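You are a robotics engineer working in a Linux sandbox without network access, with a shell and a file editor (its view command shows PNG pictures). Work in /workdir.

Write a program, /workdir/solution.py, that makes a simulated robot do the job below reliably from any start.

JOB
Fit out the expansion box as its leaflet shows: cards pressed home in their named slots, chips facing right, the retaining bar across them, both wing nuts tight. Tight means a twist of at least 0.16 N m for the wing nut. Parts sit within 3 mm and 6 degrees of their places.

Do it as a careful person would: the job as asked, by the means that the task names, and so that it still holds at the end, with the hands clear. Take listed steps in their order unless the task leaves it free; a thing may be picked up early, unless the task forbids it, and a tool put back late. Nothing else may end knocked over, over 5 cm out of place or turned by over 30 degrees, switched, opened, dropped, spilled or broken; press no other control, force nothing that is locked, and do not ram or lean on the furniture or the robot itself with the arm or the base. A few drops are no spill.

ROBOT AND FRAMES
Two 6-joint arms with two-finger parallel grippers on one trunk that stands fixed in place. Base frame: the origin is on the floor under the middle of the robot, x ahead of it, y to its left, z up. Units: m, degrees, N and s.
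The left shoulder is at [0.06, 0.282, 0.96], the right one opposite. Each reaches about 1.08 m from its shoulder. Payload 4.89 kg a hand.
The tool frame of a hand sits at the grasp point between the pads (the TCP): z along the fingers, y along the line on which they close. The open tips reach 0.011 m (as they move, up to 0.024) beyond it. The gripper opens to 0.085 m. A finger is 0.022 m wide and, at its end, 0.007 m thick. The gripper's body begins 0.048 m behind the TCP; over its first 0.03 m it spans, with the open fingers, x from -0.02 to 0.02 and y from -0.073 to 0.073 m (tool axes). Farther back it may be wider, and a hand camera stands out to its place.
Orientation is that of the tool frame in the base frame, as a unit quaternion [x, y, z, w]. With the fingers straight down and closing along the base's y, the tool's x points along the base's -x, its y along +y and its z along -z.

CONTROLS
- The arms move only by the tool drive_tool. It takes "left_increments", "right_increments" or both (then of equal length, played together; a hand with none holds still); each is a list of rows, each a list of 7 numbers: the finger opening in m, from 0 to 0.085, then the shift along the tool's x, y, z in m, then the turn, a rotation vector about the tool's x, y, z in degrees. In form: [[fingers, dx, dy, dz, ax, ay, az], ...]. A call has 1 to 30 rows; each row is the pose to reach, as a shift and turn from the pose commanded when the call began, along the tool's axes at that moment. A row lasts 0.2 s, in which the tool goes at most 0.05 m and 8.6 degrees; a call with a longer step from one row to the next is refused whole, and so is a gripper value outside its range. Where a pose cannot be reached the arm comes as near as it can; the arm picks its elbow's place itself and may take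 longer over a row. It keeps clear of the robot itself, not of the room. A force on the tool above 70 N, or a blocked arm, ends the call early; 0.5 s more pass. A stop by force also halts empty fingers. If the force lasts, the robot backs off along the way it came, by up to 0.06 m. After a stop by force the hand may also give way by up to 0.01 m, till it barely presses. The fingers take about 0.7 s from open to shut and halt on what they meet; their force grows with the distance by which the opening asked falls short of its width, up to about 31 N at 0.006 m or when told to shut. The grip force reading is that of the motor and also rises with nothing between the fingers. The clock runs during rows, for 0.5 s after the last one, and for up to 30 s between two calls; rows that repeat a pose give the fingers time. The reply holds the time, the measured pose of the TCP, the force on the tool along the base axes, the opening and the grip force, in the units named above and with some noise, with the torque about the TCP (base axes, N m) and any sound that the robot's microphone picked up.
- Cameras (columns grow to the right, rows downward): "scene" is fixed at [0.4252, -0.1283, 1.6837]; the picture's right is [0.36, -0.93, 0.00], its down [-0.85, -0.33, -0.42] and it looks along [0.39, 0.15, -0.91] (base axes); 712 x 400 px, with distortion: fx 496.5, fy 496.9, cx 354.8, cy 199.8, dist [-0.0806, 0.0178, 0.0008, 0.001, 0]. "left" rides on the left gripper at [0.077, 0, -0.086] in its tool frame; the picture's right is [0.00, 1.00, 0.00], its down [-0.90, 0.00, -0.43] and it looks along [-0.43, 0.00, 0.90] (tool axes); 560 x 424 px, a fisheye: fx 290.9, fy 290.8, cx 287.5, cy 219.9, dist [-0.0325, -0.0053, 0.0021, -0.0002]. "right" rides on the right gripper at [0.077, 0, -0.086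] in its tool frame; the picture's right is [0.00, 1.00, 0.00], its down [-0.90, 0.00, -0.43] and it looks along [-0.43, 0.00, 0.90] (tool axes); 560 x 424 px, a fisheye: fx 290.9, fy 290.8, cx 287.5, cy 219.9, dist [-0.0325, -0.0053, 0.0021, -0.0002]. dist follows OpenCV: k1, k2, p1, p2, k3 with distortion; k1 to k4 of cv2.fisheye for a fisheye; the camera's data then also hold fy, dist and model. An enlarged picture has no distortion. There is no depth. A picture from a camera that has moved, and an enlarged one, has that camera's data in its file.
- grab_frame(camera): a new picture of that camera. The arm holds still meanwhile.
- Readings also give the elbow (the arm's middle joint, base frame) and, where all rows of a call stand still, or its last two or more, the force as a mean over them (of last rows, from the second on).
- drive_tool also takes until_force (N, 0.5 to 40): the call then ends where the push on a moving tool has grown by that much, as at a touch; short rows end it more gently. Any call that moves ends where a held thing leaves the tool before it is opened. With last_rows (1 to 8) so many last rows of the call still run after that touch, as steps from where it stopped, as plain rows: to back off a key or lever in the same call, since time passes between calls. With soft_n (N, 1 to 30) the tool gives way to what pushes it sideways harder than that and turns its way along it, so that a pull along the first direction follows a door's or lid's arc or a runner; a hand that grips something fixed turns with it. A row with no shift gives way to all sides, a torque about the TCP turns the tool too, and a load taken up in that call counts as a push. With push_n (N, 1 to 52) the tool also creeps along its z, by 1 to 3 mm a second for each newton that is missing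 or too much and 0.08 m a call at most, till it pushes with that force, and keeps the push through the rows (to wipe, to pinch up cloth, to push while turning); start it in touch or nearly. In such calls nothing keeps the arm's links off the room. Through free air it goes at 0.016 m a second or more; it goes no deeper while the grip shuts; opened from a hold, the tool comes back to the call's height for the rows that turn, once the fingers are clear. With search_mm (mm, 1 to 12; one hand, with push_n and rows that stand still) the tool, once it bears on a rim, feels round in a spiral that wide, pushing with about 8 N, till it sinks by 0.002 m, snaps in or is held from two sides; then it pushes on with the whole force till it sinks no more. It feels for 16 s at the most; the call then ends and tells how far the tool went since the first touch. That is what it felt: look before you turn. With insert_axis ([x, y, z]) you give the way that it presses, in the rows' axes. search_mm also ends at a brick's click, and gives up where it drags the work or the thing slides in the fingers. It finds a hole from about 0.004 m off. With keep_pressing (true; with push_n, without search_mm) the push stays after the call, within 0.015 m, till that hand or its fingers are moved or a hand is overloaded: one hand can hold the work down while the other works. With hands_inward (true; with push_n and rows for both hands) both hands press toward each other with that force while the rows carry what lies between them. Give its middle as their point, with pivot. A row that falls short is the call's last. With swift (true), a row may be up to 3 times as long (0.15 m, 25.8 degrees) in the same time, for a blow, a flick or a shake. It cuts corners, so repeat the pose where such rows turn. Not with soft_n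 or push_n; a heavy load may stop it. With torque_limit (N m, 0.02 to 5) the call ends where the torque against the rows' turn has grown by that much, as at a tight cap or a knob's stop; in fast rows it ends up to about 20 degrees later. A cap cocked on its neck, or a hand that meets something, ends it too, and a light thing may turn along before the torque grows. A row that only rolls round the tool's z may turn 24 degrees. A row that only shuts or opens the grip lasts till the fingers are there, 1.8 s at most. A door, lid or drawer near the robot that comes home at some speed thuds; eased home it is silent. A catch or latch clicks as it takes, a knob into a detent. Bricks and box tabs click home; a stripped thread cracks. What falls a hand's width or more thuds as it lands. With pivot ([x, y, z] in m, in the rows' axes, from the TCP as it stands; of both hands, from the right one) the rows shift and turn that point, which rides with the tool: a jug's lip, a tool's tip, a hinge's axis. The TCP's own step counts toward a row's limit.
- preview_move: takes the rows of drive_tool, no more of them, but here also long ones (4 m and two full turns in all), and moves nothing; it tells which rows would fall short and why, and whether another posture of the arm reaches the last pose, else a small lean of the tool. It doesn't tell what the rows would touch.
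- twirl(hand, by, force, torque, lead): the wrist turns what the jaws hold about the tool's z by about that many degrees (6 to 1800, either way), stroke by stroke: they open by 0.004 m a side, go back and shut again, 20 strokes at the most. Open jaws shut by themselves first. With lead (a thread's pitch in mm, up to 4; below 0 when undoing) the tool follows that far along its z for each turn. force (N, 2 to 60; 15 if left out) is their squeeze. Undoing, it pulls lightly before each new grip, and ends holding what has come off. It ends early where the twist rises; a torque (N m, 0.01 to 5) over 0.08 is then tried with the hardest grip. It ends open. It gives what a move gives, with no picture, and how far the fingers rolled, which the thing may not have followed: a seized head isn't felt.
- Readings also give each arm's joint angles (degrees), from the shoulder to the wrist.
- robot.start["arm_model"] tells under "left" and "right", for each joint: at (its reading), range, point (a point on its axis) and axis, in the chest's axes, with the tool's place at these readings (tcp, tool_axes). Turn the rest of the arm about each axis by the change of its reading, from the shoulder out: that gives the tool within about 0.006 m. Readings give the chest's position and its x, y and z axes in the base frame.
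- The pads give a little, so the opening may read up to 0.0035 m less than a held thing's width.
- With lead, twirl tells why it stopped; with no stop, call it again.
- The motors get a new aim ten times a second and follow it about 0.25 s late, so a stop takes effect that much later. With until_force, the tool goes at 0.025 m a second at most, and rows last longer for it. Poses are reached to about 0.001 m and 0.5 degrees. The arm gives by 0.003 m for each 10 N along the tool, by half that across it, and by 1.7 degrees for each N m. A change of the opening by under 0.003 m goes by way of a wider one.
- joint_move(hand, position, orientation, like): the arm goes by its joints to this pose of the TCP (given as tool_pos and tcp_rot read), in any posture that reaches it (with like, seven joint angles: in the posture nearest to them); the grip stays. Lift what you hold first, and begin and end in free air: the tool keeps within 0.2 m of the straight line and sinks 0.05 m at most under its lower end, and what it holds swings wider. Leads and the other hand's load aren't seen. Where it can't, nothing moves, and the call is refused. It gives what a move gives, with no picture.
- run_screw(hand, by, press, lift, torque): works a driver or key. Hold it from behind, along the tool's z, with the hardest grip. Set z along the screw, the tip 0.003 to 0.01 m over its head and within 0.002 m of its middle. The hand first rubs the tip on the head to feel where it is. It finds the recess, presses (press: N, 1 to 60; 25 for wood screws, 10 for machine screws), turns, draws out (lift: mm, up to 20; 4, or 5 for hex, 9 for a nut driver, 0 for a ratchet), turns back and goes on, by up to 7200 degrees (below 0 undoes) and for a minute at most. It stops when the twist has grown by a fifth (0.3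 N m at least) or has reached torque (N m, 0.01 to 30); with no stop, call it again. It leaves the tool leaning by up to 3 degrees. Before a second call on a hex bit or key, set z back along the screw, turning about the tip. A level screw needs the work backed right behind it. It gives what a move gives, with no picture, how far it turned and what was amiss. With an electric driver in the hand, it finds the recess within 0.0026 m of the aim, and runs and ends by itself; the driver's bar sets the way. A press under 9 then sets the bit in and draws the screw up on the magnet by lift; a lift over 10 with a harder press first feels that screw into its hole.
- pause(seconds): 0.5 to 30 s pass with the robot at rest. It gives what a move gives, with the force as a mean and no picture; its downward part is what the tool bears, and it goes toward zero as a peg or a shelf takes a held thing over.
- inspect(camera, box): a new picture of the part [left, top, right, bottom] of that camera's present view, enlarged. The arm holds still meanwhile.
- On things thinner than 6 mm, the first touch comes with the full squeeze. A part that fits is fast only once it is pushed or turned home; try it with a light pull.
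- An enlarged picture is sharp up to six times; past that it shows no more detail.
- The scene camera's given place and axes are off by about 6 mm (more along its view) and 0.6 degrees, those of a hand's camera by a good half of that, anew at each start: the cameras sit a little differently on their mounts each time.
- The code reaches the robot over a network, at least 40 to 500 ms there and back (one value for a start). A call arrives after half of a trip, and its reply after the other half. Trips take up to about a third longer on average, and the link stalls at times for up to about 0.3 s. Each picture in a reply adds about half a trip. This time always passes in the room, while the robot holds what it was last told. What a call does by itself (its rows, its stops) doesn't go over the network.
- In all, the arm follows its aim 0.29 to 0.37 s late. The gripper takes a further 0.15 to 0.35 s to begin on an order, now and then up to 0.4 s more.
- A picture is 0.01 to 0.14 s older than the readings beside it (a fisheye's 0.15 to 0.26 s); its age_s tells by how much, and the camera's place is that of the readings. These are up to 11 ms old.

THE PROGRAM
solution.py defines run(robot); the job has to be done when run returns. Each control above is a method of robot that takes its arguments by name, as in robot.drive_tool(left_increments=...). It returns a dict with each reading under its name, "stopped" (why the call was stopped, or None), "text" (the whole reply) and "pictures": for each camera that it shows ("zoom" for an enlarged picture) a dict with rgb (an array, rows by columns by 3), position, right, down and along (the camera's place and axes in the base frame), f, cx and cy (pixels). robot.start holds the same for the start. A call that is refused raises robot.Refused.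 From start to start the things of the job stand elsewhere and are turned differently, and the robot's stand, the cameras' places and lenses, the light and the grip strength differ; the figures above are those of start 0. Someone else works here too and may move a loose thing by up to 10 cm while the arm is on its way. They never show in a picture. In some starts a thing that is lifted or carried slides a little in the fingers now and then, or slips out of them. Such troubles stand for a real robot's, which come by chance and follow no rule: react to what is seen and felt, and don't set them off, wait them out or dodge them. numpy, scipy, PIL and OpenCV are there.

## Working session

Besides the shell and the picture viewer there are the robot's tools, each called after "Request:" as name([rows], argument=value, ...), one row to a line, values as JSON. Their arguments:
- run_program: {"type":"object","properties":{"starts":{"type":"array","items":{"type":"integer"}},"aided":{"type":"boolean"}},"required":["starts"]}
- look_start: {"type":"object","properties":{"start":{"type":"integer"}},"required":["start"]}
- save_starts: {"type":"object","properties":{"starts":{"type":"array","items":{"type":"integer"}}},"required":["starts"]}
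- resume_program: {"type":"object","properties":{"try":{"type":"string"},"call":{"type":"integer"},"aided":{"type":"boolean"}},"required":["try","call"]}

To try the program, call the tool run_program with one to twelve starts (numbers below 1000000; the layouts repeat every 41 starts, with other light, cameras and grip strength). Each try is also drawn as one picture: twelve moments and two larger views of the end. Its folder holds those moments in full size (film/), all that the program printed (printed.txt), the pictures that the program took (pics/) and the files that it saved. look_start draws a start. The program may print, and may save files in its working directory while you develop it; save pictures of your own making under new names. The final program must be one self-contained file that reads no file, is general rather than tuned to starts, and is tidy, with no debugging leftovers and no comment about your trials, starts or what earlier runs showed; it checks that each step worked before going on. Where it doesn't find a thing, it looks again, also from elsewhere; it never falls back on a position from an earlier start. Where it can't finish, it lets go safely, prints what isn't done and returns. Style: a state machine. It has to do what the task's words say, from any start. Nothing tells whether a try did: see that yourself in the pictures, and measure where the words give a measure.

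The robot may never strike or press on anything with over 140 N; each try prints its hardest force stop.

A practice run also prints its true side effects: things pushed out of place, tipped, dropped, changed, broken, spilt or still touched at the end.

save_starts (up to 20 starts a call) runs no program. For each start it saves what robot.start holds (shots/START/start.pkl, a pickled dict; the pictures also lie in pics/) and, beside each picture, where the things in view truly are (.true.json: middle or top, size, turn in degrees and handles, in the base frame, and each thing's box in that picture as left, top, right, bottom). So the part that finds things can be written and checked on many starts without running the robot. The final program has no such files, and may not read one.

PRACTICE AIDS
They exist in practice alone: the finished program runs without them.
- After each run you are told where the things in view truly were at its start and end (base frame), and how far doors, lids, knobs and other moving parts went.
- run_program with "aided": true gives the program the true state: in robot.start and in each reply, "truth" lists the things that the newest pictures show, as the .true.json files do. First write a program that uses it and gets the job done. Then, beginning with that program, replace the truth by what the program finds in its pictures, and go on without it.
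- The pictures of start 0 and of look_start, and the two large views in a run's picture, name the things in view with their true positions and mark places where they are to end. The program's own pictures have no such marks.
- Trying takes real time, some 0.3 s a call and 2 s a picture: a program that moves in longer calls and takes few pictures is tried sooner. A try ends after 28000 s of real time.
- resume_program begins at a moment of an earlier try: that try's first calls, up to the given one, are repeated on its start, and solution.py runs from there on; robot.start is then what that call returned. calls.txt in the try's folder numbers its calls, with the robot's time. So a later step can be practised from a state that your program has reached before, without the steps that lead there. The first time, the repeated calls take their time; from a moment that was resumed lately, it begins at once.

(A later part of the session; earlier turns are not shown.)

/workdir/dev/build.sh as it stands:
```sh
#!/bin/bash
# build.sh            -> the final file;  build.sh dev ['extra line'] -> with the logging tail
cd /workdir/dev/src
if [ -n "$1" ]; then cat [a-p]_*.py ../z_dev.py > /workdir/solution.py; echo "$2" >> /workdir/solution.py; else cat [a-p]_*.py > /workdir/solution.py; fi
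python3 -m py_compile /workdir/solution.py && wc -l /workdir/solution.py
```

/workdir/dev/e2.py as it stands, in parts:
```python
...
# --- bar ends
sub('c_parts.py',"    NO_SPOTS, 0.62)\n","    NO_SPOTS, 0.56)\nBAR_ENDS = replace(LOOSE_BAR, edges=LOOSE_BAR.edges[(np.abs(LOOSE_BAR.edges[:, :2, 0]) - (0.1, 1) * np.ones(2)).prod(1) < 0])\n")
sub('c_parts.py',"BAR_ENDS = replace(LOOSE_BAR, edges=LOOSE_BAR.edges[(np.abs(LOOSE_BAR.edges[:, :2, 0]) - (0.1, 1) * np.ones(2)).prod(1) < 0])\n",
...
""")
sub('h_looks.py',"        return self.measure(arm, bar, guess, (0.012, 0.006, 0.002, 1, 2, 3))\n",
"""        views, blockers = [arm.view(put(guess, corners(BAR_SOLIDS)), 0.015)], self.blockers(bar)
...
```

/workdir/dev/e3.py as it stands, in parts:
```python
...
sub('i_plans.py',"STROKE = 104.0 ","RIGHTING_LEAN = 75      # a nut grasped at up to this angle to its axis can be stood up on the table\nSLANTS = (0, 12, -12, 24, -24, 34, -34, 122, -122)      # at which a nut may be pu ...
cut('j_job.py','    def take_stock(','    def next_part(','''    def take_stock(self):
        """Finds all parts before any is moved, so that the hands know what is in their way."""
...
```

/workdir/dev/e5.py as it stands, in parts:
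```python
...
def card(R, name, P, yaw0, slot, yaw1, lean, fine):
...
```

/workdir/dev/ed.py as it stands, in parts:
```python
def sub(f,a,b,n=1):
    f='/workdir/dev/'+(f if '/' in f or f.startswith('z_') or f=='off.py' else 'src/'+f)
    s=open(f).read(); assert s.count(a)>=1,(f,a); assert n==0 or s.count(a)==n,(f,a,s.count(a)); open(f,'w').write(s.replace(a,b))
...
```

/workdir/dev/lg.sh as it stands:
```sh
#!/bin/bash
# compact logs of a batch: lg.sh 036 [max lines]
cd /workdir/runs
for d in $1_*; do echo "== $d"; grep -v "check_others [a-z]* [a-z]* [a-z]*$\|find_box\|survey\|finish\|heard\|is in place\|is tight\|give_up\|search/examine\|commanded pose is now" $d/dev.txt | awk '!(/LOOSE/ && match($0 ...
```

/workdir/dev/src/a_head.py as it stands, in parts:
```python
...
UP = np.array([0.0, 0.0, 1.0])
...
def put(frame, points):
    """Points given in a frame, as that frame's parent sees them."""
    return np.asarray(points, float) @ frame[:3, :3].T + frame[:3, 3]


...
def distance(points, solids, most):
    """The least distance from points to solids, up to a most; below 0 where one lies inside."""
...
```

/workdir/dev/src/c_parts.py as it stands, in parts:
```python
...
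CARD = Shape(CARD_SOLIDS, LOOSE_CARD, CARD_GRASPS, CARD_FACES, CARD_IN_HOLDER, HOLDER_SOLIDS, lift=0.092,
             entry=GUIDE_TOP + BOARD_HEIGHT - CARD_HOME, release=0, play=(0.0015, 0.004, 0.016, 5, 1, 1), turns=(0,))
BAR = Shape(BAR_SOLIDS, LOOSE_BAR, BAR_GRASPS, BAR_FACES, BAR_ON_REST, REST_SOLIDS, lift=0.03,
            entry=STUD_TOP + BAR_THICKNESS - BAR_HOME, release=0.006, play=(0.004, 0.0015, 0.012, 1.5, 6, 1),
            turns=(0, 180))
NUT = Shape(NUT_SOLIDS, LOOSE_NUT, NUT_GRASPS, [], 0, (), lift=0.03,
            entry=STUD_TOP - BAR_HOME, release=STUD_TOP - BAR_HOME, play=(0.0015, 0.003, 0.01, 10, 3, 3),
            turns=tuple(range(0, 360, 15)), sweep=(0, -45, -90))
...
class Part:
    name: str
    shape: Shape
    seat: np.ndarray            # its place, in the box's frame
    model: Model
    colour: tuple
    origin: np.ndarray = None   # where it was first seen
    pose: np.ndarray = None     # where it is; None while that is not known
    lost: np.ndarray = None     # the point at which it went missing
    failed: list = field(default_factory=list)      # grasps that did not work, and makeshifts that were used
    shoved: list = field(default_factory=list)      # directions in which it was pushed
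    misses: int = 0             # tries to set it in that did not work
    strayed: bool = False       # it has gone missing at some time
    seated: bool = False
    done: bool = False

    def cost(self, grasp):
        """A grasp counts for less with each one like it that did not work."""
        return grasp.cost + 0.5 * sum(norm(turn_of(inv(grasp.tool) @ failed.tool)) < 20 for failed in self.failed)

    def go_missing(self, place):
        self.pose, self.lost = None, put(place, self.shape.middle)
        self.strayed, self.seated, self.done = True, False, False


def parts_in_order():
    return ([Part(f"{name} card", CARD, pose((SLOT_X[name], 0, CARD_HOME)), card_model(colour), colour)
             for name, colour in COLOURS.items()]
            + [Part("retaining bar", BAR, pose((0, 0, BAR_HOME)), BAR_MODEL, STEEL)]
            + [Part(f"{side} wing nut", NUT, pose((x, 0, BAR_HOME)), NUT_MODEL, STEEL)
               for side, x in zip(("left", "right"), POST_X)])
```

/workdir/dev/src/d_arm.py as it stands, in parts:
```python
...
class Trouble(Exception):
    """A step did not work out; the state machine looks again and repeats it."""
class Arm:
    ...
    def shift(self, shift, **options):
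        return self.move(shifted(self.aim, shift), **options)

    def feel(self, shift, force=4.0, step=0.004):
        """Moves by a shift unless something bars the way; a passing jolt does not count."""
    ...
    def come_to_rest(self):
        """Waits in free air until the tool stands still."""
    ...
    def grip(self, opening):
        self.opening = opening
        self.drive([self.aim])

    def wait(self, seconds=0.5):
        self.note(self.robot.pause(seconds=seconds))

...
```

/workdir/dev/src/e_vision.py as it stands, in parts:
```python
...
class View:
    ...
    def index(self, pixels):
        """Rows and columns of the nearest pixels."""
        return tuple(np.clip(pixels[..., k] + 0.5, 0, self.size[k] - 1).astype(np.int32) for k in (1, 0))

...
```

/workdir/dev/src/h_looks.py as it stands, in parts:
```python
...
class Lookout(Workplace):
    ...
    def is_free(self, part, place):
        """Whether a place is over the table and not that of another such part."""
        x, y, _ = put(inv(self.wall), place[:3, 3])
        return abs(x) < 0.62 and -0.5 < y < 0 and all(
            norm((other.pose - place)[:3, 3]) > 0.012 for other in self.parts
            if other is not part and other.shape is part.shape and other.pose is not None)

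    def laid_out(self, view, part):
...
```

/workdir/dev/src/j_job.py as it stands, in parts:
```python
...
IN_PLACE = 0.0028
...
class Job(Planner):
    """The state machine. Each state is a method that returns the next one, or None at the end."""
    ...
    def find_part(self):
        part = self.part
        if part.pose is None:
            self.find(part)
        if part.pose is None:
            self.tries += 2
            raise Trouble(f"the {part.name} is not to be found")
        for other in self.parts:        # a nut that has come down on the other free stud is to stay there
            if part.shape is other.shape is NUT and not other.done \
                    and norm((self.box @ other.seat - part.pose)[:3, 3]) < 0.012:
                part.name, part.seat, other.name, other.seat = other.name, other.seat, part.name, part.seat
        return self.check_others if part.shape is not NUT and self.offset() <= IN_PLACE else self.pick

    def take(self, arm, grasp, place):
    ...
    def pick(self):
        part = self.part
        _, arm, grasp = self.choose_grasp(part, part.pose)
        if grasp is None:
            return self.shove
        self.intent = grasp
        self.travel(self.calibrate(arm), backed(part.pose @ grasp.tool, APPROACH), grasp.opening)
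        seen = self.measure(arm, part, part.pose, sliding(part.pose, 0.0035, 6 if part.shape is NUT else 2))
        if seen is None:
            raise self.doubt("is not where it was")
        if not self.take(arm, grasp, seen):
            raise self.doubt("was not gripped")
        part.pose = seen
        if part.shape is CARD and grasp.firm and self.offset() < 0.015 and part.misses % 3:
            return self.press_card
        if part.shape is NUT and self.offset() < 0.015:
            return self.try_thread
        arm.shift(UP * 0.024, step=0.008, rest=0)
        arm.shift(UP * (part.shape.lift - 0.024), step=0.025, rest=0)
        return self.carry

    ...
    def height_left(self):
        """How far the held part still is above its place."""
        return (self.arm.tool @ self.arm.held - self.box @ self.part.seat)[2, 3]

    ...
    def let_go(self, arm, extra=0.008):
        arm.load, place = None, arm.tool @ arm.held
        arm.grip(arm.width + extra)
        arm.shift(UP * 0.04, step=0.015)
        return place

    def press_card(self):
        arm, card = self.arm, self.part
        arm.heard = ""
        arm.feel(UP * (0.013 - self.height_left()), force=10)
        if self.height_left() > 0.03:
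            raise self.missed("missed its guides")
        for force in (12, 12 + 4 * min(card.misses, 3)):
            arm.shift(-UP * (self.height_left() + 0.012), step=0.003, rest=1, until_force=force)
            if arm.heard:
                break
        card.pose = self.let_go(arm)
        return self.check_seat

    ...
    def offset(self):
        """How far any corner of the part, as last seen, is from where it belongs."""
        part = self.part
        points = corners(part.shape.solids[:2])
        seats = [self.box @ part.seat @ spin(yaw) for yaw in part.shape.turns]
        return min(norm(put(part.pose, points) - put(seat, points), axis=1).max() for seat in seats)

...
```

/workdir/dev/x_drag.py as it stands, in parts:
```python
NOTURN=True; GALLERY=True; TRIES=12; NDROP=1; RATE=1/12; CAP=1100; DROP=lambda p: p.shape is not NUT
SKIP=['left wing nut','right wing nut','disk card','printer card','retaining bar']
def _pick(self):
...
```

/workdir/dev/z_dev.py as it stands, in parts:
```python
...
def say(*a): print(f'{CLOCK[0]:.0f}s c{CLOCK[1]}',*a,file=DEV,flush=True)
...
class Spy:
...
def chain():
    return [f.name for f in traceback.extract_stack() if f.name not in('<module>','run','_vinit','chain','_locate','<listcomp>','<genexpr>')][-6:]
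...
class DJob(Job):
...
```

```bash
cd /workdir/dev; cp old/solution_047.py /workdir/solution.py; ./lg.sh 048 40
```

```text
== 048_start205
257s T carry DROPPED at [184.7 23.5 226.7]
276s LOOSE fit38 v47-49 video card share 0.95 err [0.3 0.0 0.1] yaw -0.6 tilt 110.8/111 9s
276s grasp video card left mk w56 at [ 2.2 -10.0 -90.5] lean 90 cost 1.34 world lean 23 30s
316s take False width 65.2/56.0 [0.1 0.3 0.2]
316s T pick the video card was not gripped
336s LOOSE fit47 v52-54 video card share 0.92 err [ 0.2 -0.2 -0.1] yaw -0.8 tilt 116.5/116 10s
336s grasp video card left mk w56 at [ 1.1 -10.0 -80.9] lean 120 cost 1.30 world lean 12 3s
362s meeting [772.0 52.9 954.0] tilt 70 firm w12 at [ 0.0 12.5 -29.7] lean 30 cost 0.00 gap 18 2s
378s meeting [770.9 47.7 950.5] tilt 74 firm w12 at [ 0.0 12.5 -29.7] lean 30 cost 0.00 gap 18 4s
462s fit85 v72 _run_module_as_main/check_others right disk card share 0.03 moved [ 1.9 -1.4 -4.6] [ 2.6 -1.3 -0.6] err [-19.6 184.8 8.5
462s the disk card is no longer in its place
462s fit86 v72 _run_module_as_main/check_others right printer card share 0.01 moved [-0.3 0.3 0.4] [-0.9 0.7 -0.8] err [-35.4 183.9 13.
462s the printer card is no longer in its place
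480s T carry DROPPED at [189.6 52.5 256.8]
496s LOOSE fit95 v75-77 sound card share 0.98 err [0.2 0.2 0.4] yaw -0.4 tilt 66.0/66 10s
528s LOOSE fit105 v82-84 disk card share 1.01 err [-0.0 -0.5 0.2] yaw -0.2 tilt 3.2/3 8s
578s LOOSE fit123 v92-94 printer card share 0.97 err [ 0.3 -0.4 -0.0] yaw -0.3 tilt 1.7/2 12s
578s grasp sound card right mk w53 at [ -2.6 0.0 -12.1] lean 75 cost 0.64 world lean 31 2s
608s meeting [755.4 109.4 969.8] tilt 37 firm w12 at [ -0.0 -0.0 -28.0] lean 0 cost 0.10 gap 9 2s
692s grasp disk card left mk w4 at [ -0.0 -46.9 -39.0] lean 15 cost 0.31 world lean 15 1s
707s meeting [744.9 106.2 995.1] tilt 30 mk w4 at [ 0.0 26.4 -53.4] lean 75 cost 0.27 gap 18 3s
747s meeting [744.9 106.2 995.1] tilt 30 firm w12 at [ 0.0 5.2 -27.3] lean 15 cost 0.10 gap 18 2s
873s T carry DROPPED at [171.1 33.3 227.2]
892s LOOSE fit195 v129-131 printer card share 0.99 err [-0.4 0.1 0.7] yaw -3.9 tilt 88.4/88 10s
892s shove plan DRAG left from [650.6 -88.9 748.9] lean 0 by [ -0.0 -40.0 0.0] 5s
954s LOOSE fit203 v133-135 printer card share 0.97 err [-0.3 0.0 0.7] yaw 6.5 tilt 88.9/88 11s
954s NOW AT [ 650.7 -125.0 745.7] -78
954s grasp printer card right mk w53 at [-1.8 0.0 -8.0] lean 90 cost 0.61 world lean 1 0s
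977s meeting [757.0 113.8 962.4] tilt 45 firm w12 at [ -0.0 -0.0 -22.0] lean 0 cost 0.30 gap 15 2s
1063s fit227 v149 _run_module_as_main/check_others left video card share 0.78 moved [ 0.1 -0.6 1.3] [-0.2 -0.7 0.5] err [-1.2 -1.0 1.4]
== 048_start206
210s T carry DROPPED at [ -2.6 -13.9 226.5]
269s LOOSE fit46 v43-45 memory card share 0.96 err [-1.1 -0.6 0.5] yaw 0.1 tilt 50.3/50 7s
269s grasp memory card right mk w12 at [ -0.0 -0.2 -17.5] lean 60 cost 0.15 world lean 13 12s
303s meeting [848.0 -62.6 952.0] tilt 105 mk w4 at [ 0.0 20.0 -54.1] lean 150 cost 0.21 gap 18 3s
305s T hand_over the memory card slipped out of the right hand
325s LOOSE fit55 v48-50 memory card share 0.97 err [-0.9 0.0 0.8] yaw 0.3 tilt 127.7/128 11s
325s grasp memory card right mk w4 at [ -0.0 -18.8 -58.1] lean 165 cost 0.26 world lean 45 0s
356s meeting [850.0 16.2 944.5] tilt 120 mk w4 at [ 0.0 26.4 -53.4] lean 75 cost 0.27 gap 18 2s
370s fit70 v55 measure_offered/measure_held/measure left memory card share 0.95 moved [-0.0 1.4 2.3] [-3.1 0.0 -0.0] err [ 0.2 -0.4 2.5
370s meeting [851.9 13.0 938.4] tilt 129 mk w4 at [ 0.0 33.0 -55.5] lean 90 cost 0.29 gap 18 4s
416s meeting [848.4 -48.7 995.2] tilt 40 firm w12 at [ 0.0 3.5 -27.7] lean 10 cost 0.10 gap 18 1s
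520s fit106 v72 _run_module_as_main/check_others right disk card share 0.04 moved [-2.2 0.3 1.1] [ 0.3 0.8 -0.5] err [ 51.5 200.9 13.9]
520s the disk card is no longer in its place
520s fit107 v72 _run_module_as_main/check_others right printer card share 0.01 moved [-2.2 0.7 -2.5] [-0.3 1.3 -0.0] err [ 56.7 199.5 1
520s the printer card is no longer in its place
549s T carry DROPPED at [ 70.3 -30.5 258.9]
569s LOOSE fit116 v75-77 video card share 0.92 err [-0.7 0.0 0.1] yaw -0.9 tilt 104.5/104 9s
602s LOOSE fit126 v82-84 disk card share 0.97 err [-0.0 -0.1 0.0] yaw -0.6 tilt 1.5/2 12s
638s LOOSE fit136 v89-91 printer card share 0.95 err [ 62.0 277.0 4.5] yaw 83.5 tilt 104.6/2 9s
660s LOOSE fit144 v92-94 printer card share 0.94 err [-0.0 0.2 0.5] yaw -0.5 tilt 1.6/2 17s
660s grasp video card right mk w56 at [ 3.4 -10.0 -90.0] lean 105 cost 1.37 world lean 23 3s
688s meeting [837.7 19.3 959.4] tilt 77 firm w12 at [ 0.0 12.5 -29.7] lean 30 cost 0.00 gap 18 2s
807s T carry DROPPED at [267.5 -69.6 227.0]
825s LOOSE fit176 v111-113 sound card share 1.00 err [-0.5 -0.5 0.1] yaw -0.7 tilt 2.6/3 11s
916s T carry DROPPED at [ 37.4 1.8 227.9]
951s T carry DROPPED at [195.6 -47.5 228.1]
970s LOOSE fit201 v131-133 printer card share 0.83 err [-1.0 -0.6 0.5] yaw 0.5 tilt 52.6/53 13s
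970s grasp printer card right mk w53 at [ -4.0 0.0 -10.8] lean 45 cost 0.64 world lean 8 1s
995s meeting [823.9 -55.1 948.5] tilt 81 mk w4 at [ -0.0 -33.0 -55.5] lean 90 cost 0.29 gap 18 1s
1048s meeting [848.1 -51.1 994.1] tilt 45 firm w12 at [ 0.0 0.0 -28.0] lean 0 cost 0.10 gap 18 2s
1062s fit230 v142 measure_offered/measure_held/measure right printer card share 0.93 moved [ 0.1 -3.1 0.1] [5.4 1.0 0.4] err [-0.4 -3.6
1062s meeting [ 849.8 -51.8 1001.5] tilt 39 firm w12 at [ -0.0 -0.0 -28.0] lean 0 cost 0.10 gap 18 3s
1087s fit244 v146 measure_offered/measure_held/measure right printer card share 0.85 moved [-0.0 -0.1 -0.5] [ 0.2 -0.1 -0.0] err [-0.6 
== 048_start207
307s T carry DROPPED at [ 52.8 3.5 226.8]
328s LOOSE fit38 v47-49 video card share 0.96 err [-0.0 0.3 -0.3] yaw -0.5 tilt 42.9/43 18s
328s grasp video card right firm w12 at [ -0.0 -1.2 -21.9] lean 5 cost 0.30 world lean 39 1s
409s fit48 v59 _run_module_as_main/check_others right disk card share 0.02 moved [ 1.3 -2.5 0.9] [ 2.7 -1.7 0.2] err [-17.5 201.7 13.6]
409s the disk card is no longer in its place
409s fit49 v59 _run_module_as_main/check_others right printer card share 0.00 moved [-0.0 -0.6 -4.1] [-0.6 1.2 0.1] err [ -9.1 202.3 8.
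409s the printer card is no longer in its place
519s LOOSE fit67 v73-75 disk card share 0.98 err [-0.2 0.5 -0.1] yaw -0.2 tilt 1.8/2 8s
557s T carry DROPPED at [ 35.3 -1.1 229.4]
597s LOOSE fit83 v87-89 printer card share 0.97 err [-0.1 0.3 -0.2] yaw -0.1 tilt 1.8/2 10s
597s grasp disk card right firm w12 at [ 0.0 4.3 -32.6] lean 10 cost 0.00 world lean 3 0s
698s T carry DROPPED at [253.4 -8.7 227.2]
721s LOOSE fit103 v102-104 printer card share 0.92 err [ 0.2 -0.2 0.2] yaw -0.2 tilt 179.6/180 14s
721s NO GRASP printer card
721s NO SHOVE
772s LOOSE fit111 v106-108 printer card share 0.92 err [ 0.3 0.0 -0.0] yaw -0.1 tilt 179.7/180 9s
772s NOW AT [ 964.3 -207.0 786.0] 98
772s NO GRASP printer card
772s NO SHOVE
== 048_start208
256s T carry DROPPED at [105.5 5.3 228.5]
274s LOOSE fit38 v47-49 video card share 0.94 err [0.3 0.2 0.2] yaw 0.5 tilt 134.2/134 15s
274s grasp video card right mk w4 at [ 0.0 37.7 -61.6] lean 150 cost 0.38 world lean 43 29s
318s meeting [748.7 27.1 971.4] tilt 77 firm w12 at [ -0.0 -2.2 -32.9] lean 5 cost 0.00 gap 18 2s
420s fit62 v63 _run_module_as_main/check_others left disk card share 0.02 moved [-0.2 0.4 -0.2] [-1.6 0.9 -0.3] err [ 7.1 218.1 12.5] y
420s the disk card is no longer in its place
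420s fit63 v63 _run_module_as_main/check_others left printer card share 0.00 moved [-2.2 1.4 1.3] [ 1.0 1.5 -0.3] err [ 4.2 217.4 14.1]
420s the printer card is no longer in its place
507s LOOSE fit81 v77-79 disk card share 1.03 err [-0.4 0.1 0.2] yaw 0.2 tilt 1.6/2 8s
595s LOOSE fit102 v94-96 printer card share 0.63 err [ 13.8 321.5 28.1] yaw -10.6 tilt 0.6/2 10s
610s fit103 v97 _pick/pick/measure right printer card share 0.03 moved [ 0.6 0.2 -0.1] [-0.1 0.3 -0.1] err [ 13.8 321.1 28.0] yaw -10.7
610s T pick the printer card is not where it was
629s LOOSE fit111 v99-101 printer card share 0.52 err [ 14.6 323.9 25.4] yaw -11.6 tilt 1.5/2 9s
647s LOOSE fit119 v99-103 printer card share 0.54 err [ 13.1 320.3 35.7] yaw -11.0 tilt 7.3/2 21s
675s LOOSE fit127 v105-107 printer card share 1.01 err [ 0.0 -0.5 0.4] yaw 0.2 tilt 1.7/2 8s
700s T carry DROPPED at [238.8 17.7 226.4]
737s LOOSE fit144 v113-115 printer card share 0.64 err [412.6 415.4 815.3] yaw 10.4 tilt 1.2/86 9s
749s fit145 v116 _pick/pick/measure right printer card share 0.01 moved [ 0.0 -0.5 0.1] [-0.0 -0.0 0.1] err [412.1 415.4 815.3] yaw 10.
749s T pick the printer card is not where it was
787s LOOSE fit161 v121-123 printer card share 0.64 err [412.5 415.3 807.9] yaw 10.4 tilt 2.6/86 9s
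912s NOT FOUND printer card [[0.399, -0.395, 0.004] -107.0 86
1077s NOT FOUND printer card [[0.399, -0.395, 0.004] -107.0 86
1080s SKIPPED printer card
== 048_start209
187s T carry DROPPED at [-71.5 0.1 187.1]
199s fit28 v43 _run_module_as_main/check_others right disk card share 0.02 moved [-0.6 -2.8 1.9] [ 2.6 1.0 -0.5] err [ 0.3 194.3 14.9] 
199s the disk card is no longer in its place
199s fit29 v43 _run_module_as_main/check_others right printer card share 0.03 moved [-1.9 -2.3 4.9] [-1.3 1.8 -0.1] err [ -7.0 194.2 17
199s the printer card is no longer in its place
231s T carry DROPPED at [-34.9 -0.2 203.1]
263s LOOSE fit45 v55-57 disk card share 1.00 err [ 0.0 0.4 -0.1] yaw 0.1 tilt 1.7/2 18s
312s LOOSE fit63 v65-67 printer card share 1.02 err [-0.3 -0.1 -0.0] yaw 0.1 tilt 1.5/2 8s
345s T carry DROPPED at [332.3 49.1 226.8]
360s LOOSE fit73 v71-73 sound card share 1.02 err [ 0.4 0.0 -0.1] yaw -0.7 tilt 88.6/88 12s
360s grasp sound card right mk w53 at [-1.8 0.0 -8.0] lean 90 cost 0.61 world lean 1 14s
401s T pick the sound card slipped out of the right hand
421s LOOSE fit82 v76-78 sound card share 1.02 err [0.2 0.1 0.3] yaw -5.1 tilt 88.4/88 7s
421s grasp sound card right mk w53 at [-1.8 0.0 -8.0] lean 90 cost 0.61 world lean 2 0s
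444s meeting [728.9 32.0 962.3] tilt 45 firm w12 at [ -0.0 -0.0 -22.0] lean 0 cost 0.30 gap 15 3s
614s T carry DROPPED at [168.2 21.2 228.0]
631s LOOSE fit126 v105-107 printer card share 0.61 err [476.9 253.7 811.4] yaw -43.3 tilt 1.4/88 18s
646s fit127 v108 _pick/pick/measure right printer card share 0.02 moved [ 0.9 -3.8 -0.2] [-0.2 0.1 -0.6] err [472.8 253.6 811.3] yaw -4
646s T pick the printer card is not where it was
680s LOOSE fit143 v113-115 printer card share 0.64 err [476.9 253.7 810.3] yaw -43.2 tilt 3.1/88 9s
694s fit144 v116 _pick/pick/measure right printer card share 0.01 moved [ 0.7 -4.2 -0.3] [-0.0 0.0 -0.1] err [472.6 253.7 810.1] yaw -4
694s T pick the printer card is not where it was
730s LOOSE fit160 v121-123 printer card share 1.02 err [477.0 254.0 797.5] yaw -43.2 tilt 0.1/88 10s
755s LOOSE fit168 v125-127 printer card share 0.63 err [477.0 254.2 811.4] yaw -43.2 tilt 0.5/88 9s
768s fit169 v128 _pick/pick/measure right printer card share 0.00 moved [ 0.4 0.5 -0.0] [ 0.0 0.0 -0.0] err [477.4 253.8 811.4] yaw -43
768s T pick the printer card is not where it was
805s LOOSE fit185 v133-135 printer card share 0.53 err [479.3 247.3 809.7] yaw -50.4 tilt 10.5/88 10s
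854s LOOSE fit201 v139-141 printer card share 0.60 err [476.9 253.8 811.0] yaw -43.3 tilt 1.6/88 7s
866s fit202 v142 _pick/pick/measure right printer card share 0.03 moved [0.5 1.0 0.2] [ 0.1 0.1 -0.0] err [477.8 253.2 811.1] yaw -43.3
866s T pick the printer card is not where it was
901s LOOSE fit218 v147-149 printer card share 1.00 err [477.1 254.2 797.5] yaw -43.2 tilt 0.4/88 7s
925s LOOSE fit226 v151-153 printer card share 0.58 err [477.0 253.2 811.3] yaw -43.3 tilt 2.8/88 12s
941s LOOSE fit234 v151-155 printer card share 0.94 err [476.8 254.1 797.5] yaw -43.3 tilt 0.3/88 13s
1076s NOT FOUND printer card [[0.271, -0.214, 0.005] -57.0 88
1145s LOOSE fit298 v183-185 printer card share 0.94 err [477.3 253.7 797.6] yaw -43.6 tilt 0.8/88 8s
1270s NOT FOUND printer card [[0.271, -0.214, 0.005] -57.0 88
== 048_start210
282s T carry DROPPED at [ 27.8 11.4 225.4]
304s LOOSE fit38 v47-49 video card share 0.94 err [-0.2 -0.1 0.0] yaw -0.0 tilt 40.0/40 14s
304s grasp video card right mk w53 at [-0.5 0.0 -7.2] lean 30 cost 0.58 world lean 19 31s
345s meeting [701.8 38.4 987.0] tilt 52 mk w4 at [ -0.0 -33.0 -55.5] lean 90 cost 0.29 gap 18 1s
357s meeting [703.2 38.5 986.5] tilt 50 mk w4 at [ -0.0 -33.0 -55.5] lean 90 cost 0.29 gap 18 2s
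380s fit67 v58 measure_offered/measure_held/measure left video card share 0.91 moved [-0.2 0.3 -0.7] [ 0.3 -0.1 0.1] err [-1.3 -1.3 2.2
410s meeting [723.6 36.3 994.0] tilt 45 firm w12 at [ 0.0 0.0 -33.0] lean 0 cost 0.00 gap 18 1s
503s fit90 v71 _run_module_as_main/check_others right disk card share 0.03 moved [ 0.4 -1.6 2.2] [-0.1 1.7 0.8] err [-62.8 211.6 15.0] 
503s the disk card is no longer in its place
503s fit91 v71 _run_module_as_main/check_others right printer card share 0.01 moved [-2.1 -1.0 -6.2] [-1.1 0.7 -0.1] err [-67.8 209.4 6
503s the printer card is no longer in its place
523s T carry DROPPED at [323.9 63.0 258.1]
544s LOOSE fit100 v74-76 sound card share 0.92 err [ 0.3 0.4 -0.3] yaw 1.8 tilt 85.5/86 10s
581s LOOSE fit110 v81-83 disk card share 1.02 err [0.1 0.3 0.0] yaw -0.2 tilt 1.6/2 8s
619s LOOSE fit120 v88-90 printer card share 1.00 err [ 0.5 -0.5 0.1] yaw -0.2 tilt 1.8/2 15s
619s grasp sound card right mk w53 at [ 1.8 0.0 -12.2] lean 90 cost 0.63 world lean 5 0s
658s take False width 65.2/53.4 [ 0.1 0.4 -0.0]
658s T pick the sound card was not gripped
680s LOOSE fit129 v93-95 sound card share 0.99 err [-0.0 -0.3 -0.1] yaw 3.0 tilt 85.2/86 13s
680s grasp sound card right mk w56 at [ 0.5 -10.0 -90.7] lean 75 cost 1.37 world lean 10 1s
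714s meeting [740.0 89.3 979.0] tilt 44 firm w12 at [ 0.0 12.5 -29.7] lean 30 cost 0.00 gap 18 3s
855s T carry DROPPED at [ 35.6 0.5 199.8]
867s grasp disk card right firm w12 at [ -0.0 -4.3 -32.6] lean 10 cost 0.00 world lean 3 0s
966s T carry DROPPED at [263.4 47.9 226.3]
986s LOOSE fit179 v129-131 printer card share 0.99 err [0.5 0.5 0.7] yaw 3.2 tilt 88.3/88 13s
986s grasp printer card right mk w53 at [-1.8 0.0 -8.0] lean 90 cost 0.61 world lean 2 0s
1016s meeting [705.2 92.9 962.0] tilt 45 firm w12 at [ -0.0 -0.0 -22.0] lean 0 cost 0.30 gap 15 2s
```

```bash
cd /workdir/dev; cat ed.py | head -20; python3 - <<'EOF'
from ed import *
sub('c_parts.py','''    strayed: bool = False       # it has gone missing at some time
''','''    strayed: bool = False       # it has gone missing at some time
    pressed: bool = False       # it has been pushed home since it was last gripped
''')
sub('j_job.py','''        return self.check_others if part.shape is not NUT and self.offset() <= IN_PLACE else self.pick
''','''        return self.check_others if (part.pressed or part.shape is BAR) and self.offset() <= IN_PLACE else self.pick
''')
sub('j_job.py','''        part.pose = seen
        if part.shape is CARD and grasp.firm and self.offset() < 0.015 and part.misses % 3:
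''','''        part.pose, part.pressed = seen, False
        if part.shape is CARD and grasp.firm and self.offset() < 0.015 and part.misses % 4 < 3:
''')
sub('j_job.py','''arm.feel(UP * (0.013 - self.height_left()), force=10)''','''arm.feel(UP * min(0.013 - self.height_left(), 0), force=10)''')
sub('j_job.py','''        card.pose = self.let_go(arm)
''','''        card.pose, card.pressed = self.let_go(arm), True
''')
sub('h_looks.py','''        x, y, _ = put(inv(self.wall), place[:3, 3])
        return abs(x) < 0.62 and -0.5 < y < 0 and all(
            norm((other.pose - place)[:3, 3]) > 0.012 for other in self.parts
            if other is not part and other.shape is part.shape and other.pose is not None)
''','''        shape, (x, y, _) = part.shape, put(inv(self.wall), place[:3, 3])
        others = [other.pose for other in self.parts if other is not part and other.shape is shape]
        return abs(x) < 0.62 and -0.5 < y < 0 and all(
            norm((other - place)[:3, 3]) > 0.012
            and distance(put(inv(other) @ place, [shape.middle]), shape.solids, 1) > 0.002
            for other in others if other is not None)
''')
EOF
awk 'length>120 {print FILENAME": "FNR}' src/[a-p]_*.py
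cat > x_slot.py <<'EOF'
NOTURN=True; CAP=1500
SKIP=['left wing nut','right wing nut','retaining bar']
def _press(self):
    arm,p=self.arm,self.part
    if not getattr(p,'dropped',0):
        p.dropped=1; k=self.parts.index(p); h=(0.0,0.08,0.03,-0.02,0.06)[(k+int(abs(self.box[0,3])*1e4))%5]
        arm.shift(UP*h,step=.01); arm.come_to_rest(); arm.heard=''; arm.grip(arm.width+.008); arm.wait(); p.go_missing(arm.tool@arm.held); arm.load=None
        raise Trouble(f'DROPPED over slot from {h} [{arm.heard.replace("heard","h")}]')
    say('PRESS',p.name,f'left {self.height_left()*1000:.1f}'); r=Job.press_card(self); say('pressed',f'[{arm.heard.replace("heard","h")}]'); return r
_press.__name__='press_card'; DJob.press_card=_press
EOF
./build.sh dev "$(cat x_slot.py)"
```

```text
def sub(f,a,b,n=1):
    f='/workdir/dev/'+(f if '/' in f or f.startswith('z_') or f=='off.py' else 'src/'+f)
    s=open(f).read(); assert s.count(a)>=1,(f,a); assert n==0 or s.count(a)==n,(f,a,s.count(a)); open(f,'w').write(s.replace(a,b))
def cut(f,a,b,new):
    "replace from a up to (not including) b"
    f='/workdir/dev/'+(f if '/' in f or f.startswith('z_') or f=='off.py' else 'src/'+f)
    s=open(f).read(); assert s.count(a)==1,(f,a,s.count(a)); i=s.index(a); j=s.index(b,i+1) if b else len(s); open(f,'w').write(s[:i]+new+s[j:])
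2519 /workdir/solution.py
```

Request:
run_program(starts=[217,218,219,220], aided=true)

```text
start 217: the program ran to its end; ended at 812 s after 473 calls; force stops 0; side effects: none; picture: runs/049_start217/film.png
truly, at the start (base frame, m): expansion box middle [0.858, -0.084, 0.8], turned -101.0 degrees; retaining bar middle [0.858, 0.106, 0.759], turned -11.0 degrees; memory card middle [0.813, -0.407, 0.788], turned -99.0 degrees; video card middle [0.829, -0.298, 0.788], turned 81.0 degrees; sound card middle [0.807, -0.442, 0.788], turned -99.0 degrees; disk card middle [0.824, -0.335, 0.788], turned -99.0 degrees; printer card middle [0.818, -0.369, 0.788], turned 81.0 degrees; wing nut middle [0.838, 0.265, 0.748], turned -65.0 degrees; wing nut middle [0.889, 0.181, 0.748], turned 58.0 degrees; bar rest middle [0.858, 0.106, 0.747], turned -101.0 degrees; card holder middle [0.818, -0.37, 0.752], turned -99.0 degrees; microswitch middle [0.633, -0.74, 0.745], turned 70.0 degrees
truly, at the end (base frame, m): expansion box middle [0.858, -0.084, 0.8], turned -101.0 degrees; retaining bar middle [0.858, 0.106, 0.759], turned -11.0 degrees; memory card middle [0.88, -0.015, 0.801], turned -101.0 degrees; video card middle [0.873, -0.051, 0.801], turned -101.0 degrees; sound card middle [0.866, -0.086, 0.801], turned -101.0 degrees; disk card middle [0.859, -0.121, 0.801], turned -101.0 degrees; printer card middle [0.852, -0.157, 0.801], turned -101.0 degrees; wing nut middle [0.838, 0.265, 0.748], turned -65.0 degrees; wing nut middle [0.889, 0.181, 0.748], turned 58.0 degrees; folded club t-shirt middle [0.582, 0.538, 0.771], turned -89.0 degrees; folded club t-shirt middle [0.585, 0.542, 0.75], turned -91.0 degrees
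5 troubles; left: [] [812.0, 473] 110 views 539s real

start 218: the program ran to its end; ended at 745 s after 452 calls; force stops 0; side effects: none; picture: runs/049_start218/film.png
truly, at the start (base frame, m): expansion box middle [0.453, 0.52, 0.8], turned -139.0 degrees; retaining bar middle [0.342, 0.609, 0.759], turned 49.0 degrees; memory card middle [0.661, 0.313, 0.788], turned -23.0 degrees; video card middle [0.559, 0.356, 0.788], turned 157.0 degrees; sound card middle [0.694, 0.3, 0.788], turned -23.0 degrees; disk card middle [0.595, 0.341, 0.788], turned -23.0 degrees; printer card middle [0.626, 0.328, 0.788], turned 157.0 degrees; wing nut middle [0.245, 0.713, 0.748], turned 132.0 degrees; wing nut middle [0.277, 0.759, 0.748], turned -171.0 degrees; expansion box leaflet middle [0.638, 0.616, 0.889], turned -47.0 degrees; bar rest middle [0.342, 0.609, 0.747], turned -41.0 degrees; microswitch middle [0.794, -0.111, 0.745], turned 115.0 degrees; card holder middle [0.627, 0.328, 0.752], turned -23.0 degrees; microswitch middle [0.836, -0.166, 0.745], turned -120.0 degrees; microswitch middle [0.874, -0.117, 0.745], turned 55.0 degrees
truly, at the end (base frame, m): expansion box middle [0.453, 0.519, 0.8], turned -139.0 degrees; retaining bar middle [0.342, 0.609, 0.759], turned 49.0 degrees; memory card middle [0.513, 0.56, 0.801], turned -139.0 degrees; video card middle [0.485, 0.536, 0.801], turned -139.0 degrees; sound card middle [0.458, 0.513, 0.801], turned -139.0 degrees; disk card middle [0.431, 0.489, 0.801], turned -139.0 degrees; printer card middle [0.404, 0.466, 0.801], turned -139.0 degrees; wing nut middle [0.245, 0.713, 0.748], turned 132.0 degrees; wing nut middle [0.277, 0.759, 0.748], turned -171.0 degrees
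5 troubles; left: [] [744.6, 452] 99 views 509s real

start 219: the program ran to its end; ended at 786 s after 527 calls; force stops 0; side effects: none; picture: runs/049_start219/film.png
truly, at the start (base frame, m): expansion box middle [0.72, -0.013, 0.8], turned -101.0 degrees; retaining bar middle [0.755, 0.182, 0.759], turned 2.0 degrees; memory card middle [0.748, -0.325, 0.788], turned -52.0 degrees; video card middle [0.68, -0.238, 0.788], turned 128.0 degrees; sound card middle [0.77, -0.353, 0.788], turned -52.0 degrees; disk card middle [0.703, -0.268, 0.788], turned -52.0 degrees; printer card middle [0.724, -0.295, 0.788], turned 128.0 degrees; wing nut middle [0.7, 0.361, 0.748], turned 136.0 degrees; wing nut middle [0.941, 0.269, 0.748], turned -31.0 degrees; card holder middle [0.725, -0.296, 0.752], turned -52.0 degrees; bar rest middle [0.755, 0.182, 0.747], turned -88.0 degrees; expansion box leaflet middle [0.918, -0.131, 0.889], turned -92.0 degrees
truly, at the end (base frame, m): expansion box middle [0.72, -0.013, 0.8], turned -101.0 degrees; retaining bar middle [0.755, 0.182, 0.759], turned 2.0 degrees; memory card middle [0.742, 0.055, 0.801], turned -101.0 degrees; video card middle [0.735, 0.021, 0.801], turned -101.0 degrees; sound card middle [0.728, -0.015, 0.801], turned -101.0 degrees; disk card middle [0.721, -0.05, 0.801], turned -102.0 degrees; printer card middle [0.714, -0.085, 0.801], turned -102.0 degrees; wing nut middle [0.7, 0.361, 0.748], turned 136.0 degrees; wing nut middle [0.941, 0.269, 0.748], turned -31.0 degrees; folded club t-shirt middle [0.482, 0.588, 0.771], turned -89.0 degrees; folded club t-shirt middle [0.485, 0.592, 0.75], turned -91.0 degrees; card holder middle [0.725, -0.296, 0.752], turned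 -52.0 degrees
5 troubles; left: [] [785.6, 527] 120 views 568s real

start 220: the program ran to its end; ended at 794 s after 503 calls; force stops 0; side effects: none; picture: runs/049_start220/film.png
truly, at the start (base frame, m): expansion box middle [0.476, -0.495, 0.8], turned -42.0 degrees; retaining bar middle [0.582, -0.377, 0.759], turned -75.0 degrees; memory card middle [0.273, -0.639, 0.788], turned -130.0 degrees; video card middle [0.345, -0.555, 0.788], turned 50.0 degrees; sound card middle [0.25, -0.667, 0.788], turned -130.0 degrees; disk card middle [0.32, -0.584, 0.788], turned -130.0 degrees; printer card middle [0.298, -0.61, 0.788], turned 50.0 degrees; wing nut middle [0.703, -0.282, 0.748], turned -88.0 degrees; wing nut middle [0.812, -0.325, 0.748], turned 119.0 degrees; stick shaft middle [-0.075, -0.993, 0.788], turned -135.0 degrees; gate plate middle [-0.103, -0.964, 0.761], turned -135.0 degrees; parts rest middle [-0.091, -0.977, 0.749], turned -135.0 degrees; card holder middle [0.297, -0.611, 0.752], turned -130.0 degrees; microswitch middle [-0.153, -0.91, 0.745], turned -35.0 degrees; microswitch middle [-0.146, -0.829, 0.745], turned 25.0 degrees; folded club t-shirt middle [0.721, 0.11, 0.771], turned -134.0 degrees
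truly, at the end (base frame, m): expansion box middle [0.475, -0.495, 0.8], turned -42.0 degrees; retaining bar middle [0.582, -0.377, 0.759], turned -75.0 degrees; memory card middle [0.427, -0.44, 0.801], turned -42.0 degrees; video card middle [0.454, -0.465, 0.801], turned -42.0 degrees; sound card middle [0.481, -0.489, 0.801], turned -42.0 degrees; disk card middle [0.508, -0.513, 0.801], turned -42.0 degrees; printer card middle [0.535, -0.537, 0.801], turned -42.0 degrees; wing nut middle [0.703, -0.282, 0.748], turned -88.0 degrees; wing nut middle [0.812, -0.325, 0.748], turned 119.0 degrees; stick shaft middle [-0.075, -0.993, 0.788], turned -135.0 degrees
5 troubles; left: [] [793.6, 503] 117 views 579s real
```

```bash
cd /workdir/dev; cp old/solution_047.py /workdir/solution.py; ./lg.sh 049 30
```

```text
== 049_start217
275s T press_card DROPPED over slot from 0.0 []
306s PRESS memory card left -0.2
312s pressed [h: snap]
395s T press_card DROPPED over slot from 0.06 []
429s PRESS video card left 2.4
435s pressed [h: snap]
511s T press_card DROPPED over slot from -0.02 []
545s PRESS sound card left 1.9
551s pressed [h: snap]
617s T press_card DROPPED over slot from 0.08 [h: thud]
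629s grasp disk card right firm w12 at [ 0.0 2.2 -32.9] lean 5 cost 0.00 world lean 3 0s
667s PRESS disk card left 44.3
679s pressed [h: snap]
752s T press_card DROPPED over slot from 0.08 []
786s PRESS printer card left 1.3
792s pressed [h: snap]
== 049_start218
222s T press_card DROPPED over slot from 0.06 []
260s PRESS memory card left 3.3
266s pressed [h: snap]
330s T press_card DROPPED over slot from -0.02 []
365s PRESS video card left 1.3
370s pressed [h: snap]
385s fit38 v56 _run_module_as_main/check_others left memory card share 0.74 moved [ 1.5 -0.8 2.0] [-0.4 0.3 0.1] err [-1.7 0.3 2.0] yaw
446s T press_card DROPPED over slot from 0.06 []
480s PRESS sound card left 2.8
485s pressed [h: snap]
500s fit50 v70 _run_module_as_main/check_others left memory card share 0.75 moved [ 1.4 -1.0 2.8] [-0.4 0.5 0.2] err [-2.1 -0.3 2.7] ya
500s fit51 v70 _run_module_as_main/check_others left video card share 0.85 moved [ 1.0 -1.0 3.2] [-0.4 0.3 0.2] err [-2.2 0.2 3.1] yaw 
561s T press_card DROPPED over slot from 0.06 []
594s PRESS disk card left 2.4
599s pressed [h: snap]
614s fit63 v84 _run_module_as_main/check_others left memory card share 0.70 moved [ 1.4 -0.8 2.2] [-0.3 0.7 -0.0] err [-1.9 -0.3 2.0] y
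614s fit64 v84 _run_module_as_main/check_others left video card share 0.82 moved [ 0.8 -0.7 1.9] [-0.1 0.1 -0.0] err [-1.8 0.0 1.7] yaw
614s fit65 v84 _run_module_as_main/check_others left sound card share 0.82 moved [ 0.8 -0.9 3.3] [-1.0 -1.3 0.3] err [-2.3 -0.6 3.1] ya
682s T press_card DROPPED over slot from 0.08 []
718s PRESS printer card left 3.0
723s pressed [h: snap]
739s fit77 v98 _run_module_as_main/check_others left memory card share 0.71 moved [ 1.3 -0.7 2.5] [-0.3 0.5 0.1] err [-1.8 -0.4 2.2] ya
739s fit78 v98 _run_module_as_main/check_others left video card share 0.85 moved [ 0.8 -0.6 2.3] [-0.2 0.1 0.1] err [-0.7 0.1 2.1] yaw 
739s fit79 v98 _run_module_as_main/check_others left sound card share 0.83 moved [ 0.7 -0.7 2.8] [ 0.7 2.0 -0.3] err [0.6 0.1 2.6] yaw 
739s fit80 v98 _run_module_as_main/check_others left disk card share 0.83 moved [ 0.4 -0.6 3.0] [ 0.1 1.3 -0.2] err [-0.0 0.6 2.8] yaw 
== 049_start219
244s T press_card DROPPED over slot from -0.02 []
274s PRESS memory card left 1.4
279s pressed [h: snaph: pop]
316s fit36 v53 carry/measure_held/measure left video card share 0.63 moved [ -0.2 -0.2 -13.8] [ 0.1 -0.5 -0.1] err [-0.3 0.3 -0.5] yaw 
343s T press_card DROPPED over slot from 0.08 []
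356s grasp video card right firm w12 at [ 0.0 4.3 -32.6] lean 10 cost 0.00 world lean 3 0s
377s fit44 v62 carry/measure_held/measure left video card share 0.78 moved [ 0.1 0.1 -4.3] [ 1.4 -0.1 -0.1] err [-0.1 -0.4 0.1] yaw 0.1
397s PRESS video card left 43.4
405s pressed [h: snap]
468s T press_card DROPPED over slot from 0.03 []
494s LOOSE fit65 v79-81 sound card share 0.96 err [ 0.1 -0.5 0.1] yaw 0.2 tilt 21.8/22 9s
494s grasp sound card right firm w12 at [ -0.0 -6.5 -32.1] lean 15 cost 0.00 world lean 7 0s
554s PRESS sound card left 43.8
563s pressed [h: snap]
576s fit75 v91 _run_module_as_main/check_others right video card share 0.63 moved [ 0.2 -0.4 0.3] [0.6 0.0 0.2] err [-0.3 -0.4 -0.1] ya
627s T press_card DROPPED over slot from 0.03 []
657s PRESS disk card left 2.0
662s pressed [h: snap]
675s fit88 v105 _run_module_as_main/check_others right video card share 0.68 moved [-0.3 -0.2 0.1] [0.3 0.0 0.2] err [ 0.8 -0.2 -0.2] y
732s T press_card DROPPED over slot from -0.02 []
763s PRESS printer card left 2.6
768s pressed [h: snap]
780s fit102 v119 _run_module_as_main/check_others right video card share 0.69 moved [ 0.0 -0.6 0.4] [ 0.1 -0.0 0.2] err [ 0.3 -0.4 0.0]
780s fit104 v119 _run_module_as_main/check_others right disk card share 0.82 moved [ 0.2 -1.1 2.3] [-0.3 -0.0 -0.1] err [-1.0 0.0 1.9] 
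== 049_start220
206s T press_card DROPPED over slot from 0.06 []
233s LOOSE fit31 v40-42 memory card share 0.89 err [-0.4 -0.1 1.6] yaw 0.2 tilt 26.9/27 9s
233s grasp memory card right firm w12 at [ 0.0 1.2 -21.9] lean 5 cost 0.30 world lean 22 1s
272s PRESS memory card left 44.8
282s pressed [h: snap]
319s fit43 v55 carry/measure_held/measure left video card share 0.76 moved [ 0.3 -2.0 -11.3] [6.2 0.2 0.3] err [-0.5 -1.0 -0.8] yaw 0.6
352s T press_card DROPPED over slot from -0.02 []
386s PRESS video card left 0.6
392s pressed [h: snap]
433s fit55 v69 carry/measure_held/measure left sound card share 0.73 moved [-0.2 -1.5 -5.8] [-0.1 -0.1 -0.1] err [ 0.5 0.3 -0.1] yaw 0.
467s T press_card DROPPED over slot from 0.06 []
495s LOOSE fit67 v76-78 sound card share 1.01 err [0.0 0.4 0.1] yaw -0.1 tilt 22.3/22 9s
495s grasp sound card right firm w12 at [ -0.0 -8.6 -31.5] lean 20 cost 0.00 world lean 8 0s
554s PRESS sound card left 43.4
563s pressed [h: snap]
624s T press_card DROPPED over slot from 0.03 []
656s PRESS disk card left 2.8
661s pressed [h: snap]
675s fit91 v102 _run_module_as_main/check_others right sound card share 0.66 moved [ 0.5 -0.5 -0.4] [1.2 0.1 0.1] err [ 0.5 0.9 -0.4] y
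740s T press_card DROPPED over slot from 0.03 []
770s PRESS printer card left 1.6
775s pressed [h: snap]
788s fit105 v116 _run_module_as_main/check_others right sound card share 0.76 moved [-0.6 -1.0 3.3] [-1.0 1.4 -0.5] err [-2.4 0.6 3.5] 
```

```bash
cd /workdir/dev; grep -h "pop" /workdir/runs/0*/printed.txt /workdir/runs/0*/dev.txt 2>/dev/null | cut -c1-150 | sort | uniq -c | sort -rn | head -8
cat > x_pop.py <<'EOF'
NOTURN=True; CAP=1500
SKIP=['left wing nut','right wing nut']
_tk=Spy.take
def _take(s,rep):
    _tk(s,rep)
    for l in rep['text'].splitlines():
        if l.startswith('heard'): say('SOUND',l[6:],'/'.join(chain()[:-2][-4:]),rep['left_contact_force'],rep['right_contact_force'],rep['left_moment'],rep['right_moment'])
Spy.take=_take
def pull(arm,tag):
    arm.wait(); f0=arm.force; up=0.002+0.0003*max(f0[2],0)
    arm.shift(UP*up,step=.002,rest=3); say(tag,'from',f0,'pull',arm.force,arm.moment*100); arm.shift(-UP*0.002,rest=1)
def _press(self):
    arm,p=self.arm,self.part
    if not getattr(p,'dropped',0) and self.parts.index(p)%2==0:
        p.dropped=1; h=-0.02
        arm.shift(UP*h,step=.01); arm.come_to_rest(); arm.heard=''; arm.grip(arm.width+.008); arm.wait(); p.go_missing(arm.tool@arm.held); arm.load=None
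        raise Trouble(f'DROPPED')
    if self.height_left()<.015: pull(arm,'BEFORE')
    old=self.let_go
    def lg(a):
        pull(a,'AFTER'); return old(a)
    self.let_go=lg
    try: return Job.press_card(self)
    finally: del self.let_go
_press.__name__='press_card'; DJob.press_card=_press
EOF
./build.sh dev "$(cat x_pop.py)"
```

```text
      1 279s c179 pressed [h: snaph: pop]
2534 /workdir/solution.py
```

Request:
run_program(starts=[219,221], aided=true)

```text
start 219: the program ran to its end; ended at 713 s after 470 calls; force stops 0; side effects: none; picture: runs/050_start219/film.png
truly, at the start (base frame, m): expansion box middle [0.72, -0.013, 0.8], turned -101.0 degrees; retaining bar middle [0.755, 0.182, 0.759], turned 2.0 degrees; memory card middle [0.748, -0.325, 0.788], turned -52.0 degrees; video card middle [0.68, -0.238, 0.788], turned 128.0 degrees; sound card middle [0.77, -0.353, 0.788], turned -52.0 degrees; disk card middle [0.703, -0.268, 0.788], turned -52.0 degrees; printer card middle [0.724, -0.295, 0.788], turned 128.0 degrees; wing nut middle [0.7, 0.361, 0.748], turned 136.0 degrees; wing nut middle [0.941, 0.269, 0.748], turned -31.0 degrees; card holder middle [0.725, -0.296, 0.752], turned -52.0 degrees; bar rest middle [0.755, 0.182, 0.747], turned -88.0 degrees; expansion box leaflet middle [0.918, -0.131, 0.889], turned -92.0 degrees
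truly, at the end (base frame, m): expansion box middle [0.72, -0.013, 0.8], turned -101.0 degrees; retaining bar middle [0.729, -0.015, 0.849], turned -102.0 degrees; memory card middle [0.743, 0.056, 0.801], turned -101.0 degrees; video card middle [0.735, 0.021, 0.802], turned -101.0 degrees; sound card middle [0.728, -0.015, 0.801], turned -101.0 degrees; disk card middle [0.721, -0.05, 0.801], turned -102.0 degrees; printer card middle [0.714, -0.085, 0.801], turned -102.0 degrees; wing nut middle [0.7, 0.361, 0.748], turned 136.0 degrees; wing nut middle [0.941, 0.269, 0.748], turned -31.0 degrees; folded club t-shirt middle [0.482, 0.588, 0.771], turned -89.0 degrees; folded club t-shirt middle [0.485, 0.592, 0.75], turned -91.0 degrees
3 troubles; left: [] [712.8, 470] 107 views 479s real

start 221: the program ran to its end; ended at 781 s after 487 calls; force stops 0; side effects: none; picture: runs/050_start221/film.png
truly, at the start (base frame, m): expansion box middle [0.783, -0.03, 0.8], turned -89.0 degrees; retaining bar middle [0.803, 0.154, 0.759], turned -1.0 degrees; memory card middle [0.85, -0.316, 0.788], turned -80.0 degrees; video card middle [0.831, -0.208, 0.788], turned 100.0 degrees; sound card middle [0.857, -0.352, 0.788], turned -80.0 degrees; disk card middle [0.838, -0.245, 0.788], turned -80.0 degrees; printer card middle [0.843, -0.279, 0.788], turned 100.0 degrees; wing nut middle [0.769, 0.226, 0.748], turned 16.0 degrees; wing nut middle [0.983, 0.166, 0.748], turned -49.0 degrees; bar rest middle [0.803, 0.154, 0.747], turned -91.0 degrees; card holder middle [0.844, -0.28, 0.752], turned -80.0 degrees; microswitch middle [0.583, -0.69, 0.745], turned 70.0 degrees
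truly, at the end (base frame, m): expansion box middle [0.783, -0.03, 0.8], turned -89.0 degrees; retaining bar middle [0.792, -0.029, 0.849], turned -89.0 degrees; memory card middle [0.79, 0.042, 0.802], turned -89.0 degrees; video card middle [0.791, 0.006, 0.801], turned -89.0 degrees; sound card middle [0.792, -0.03, 0.801], turned -89.0 degrees; disk card middle [0.792, -0.066, 0.801], turned -89.0 degrees; printer card middle [0.793, -0.102, 0.801], turned -89.0 degrees; wing nut middle [0.769, 0.226, 0.748], turned 16.0 degrees; wing nut middle [0.983, 0.166, 0.748], turned -49.0 degrees; folded club t-shirt middle [0.532, 0.588, 0.771], turned -89.0 degrees; folded club t-shirt middle [0.535, 0.592, 0.75], turned -91.0 degrees
3 troubles; left: [] [780.7, 487] 109 views 508s real
```

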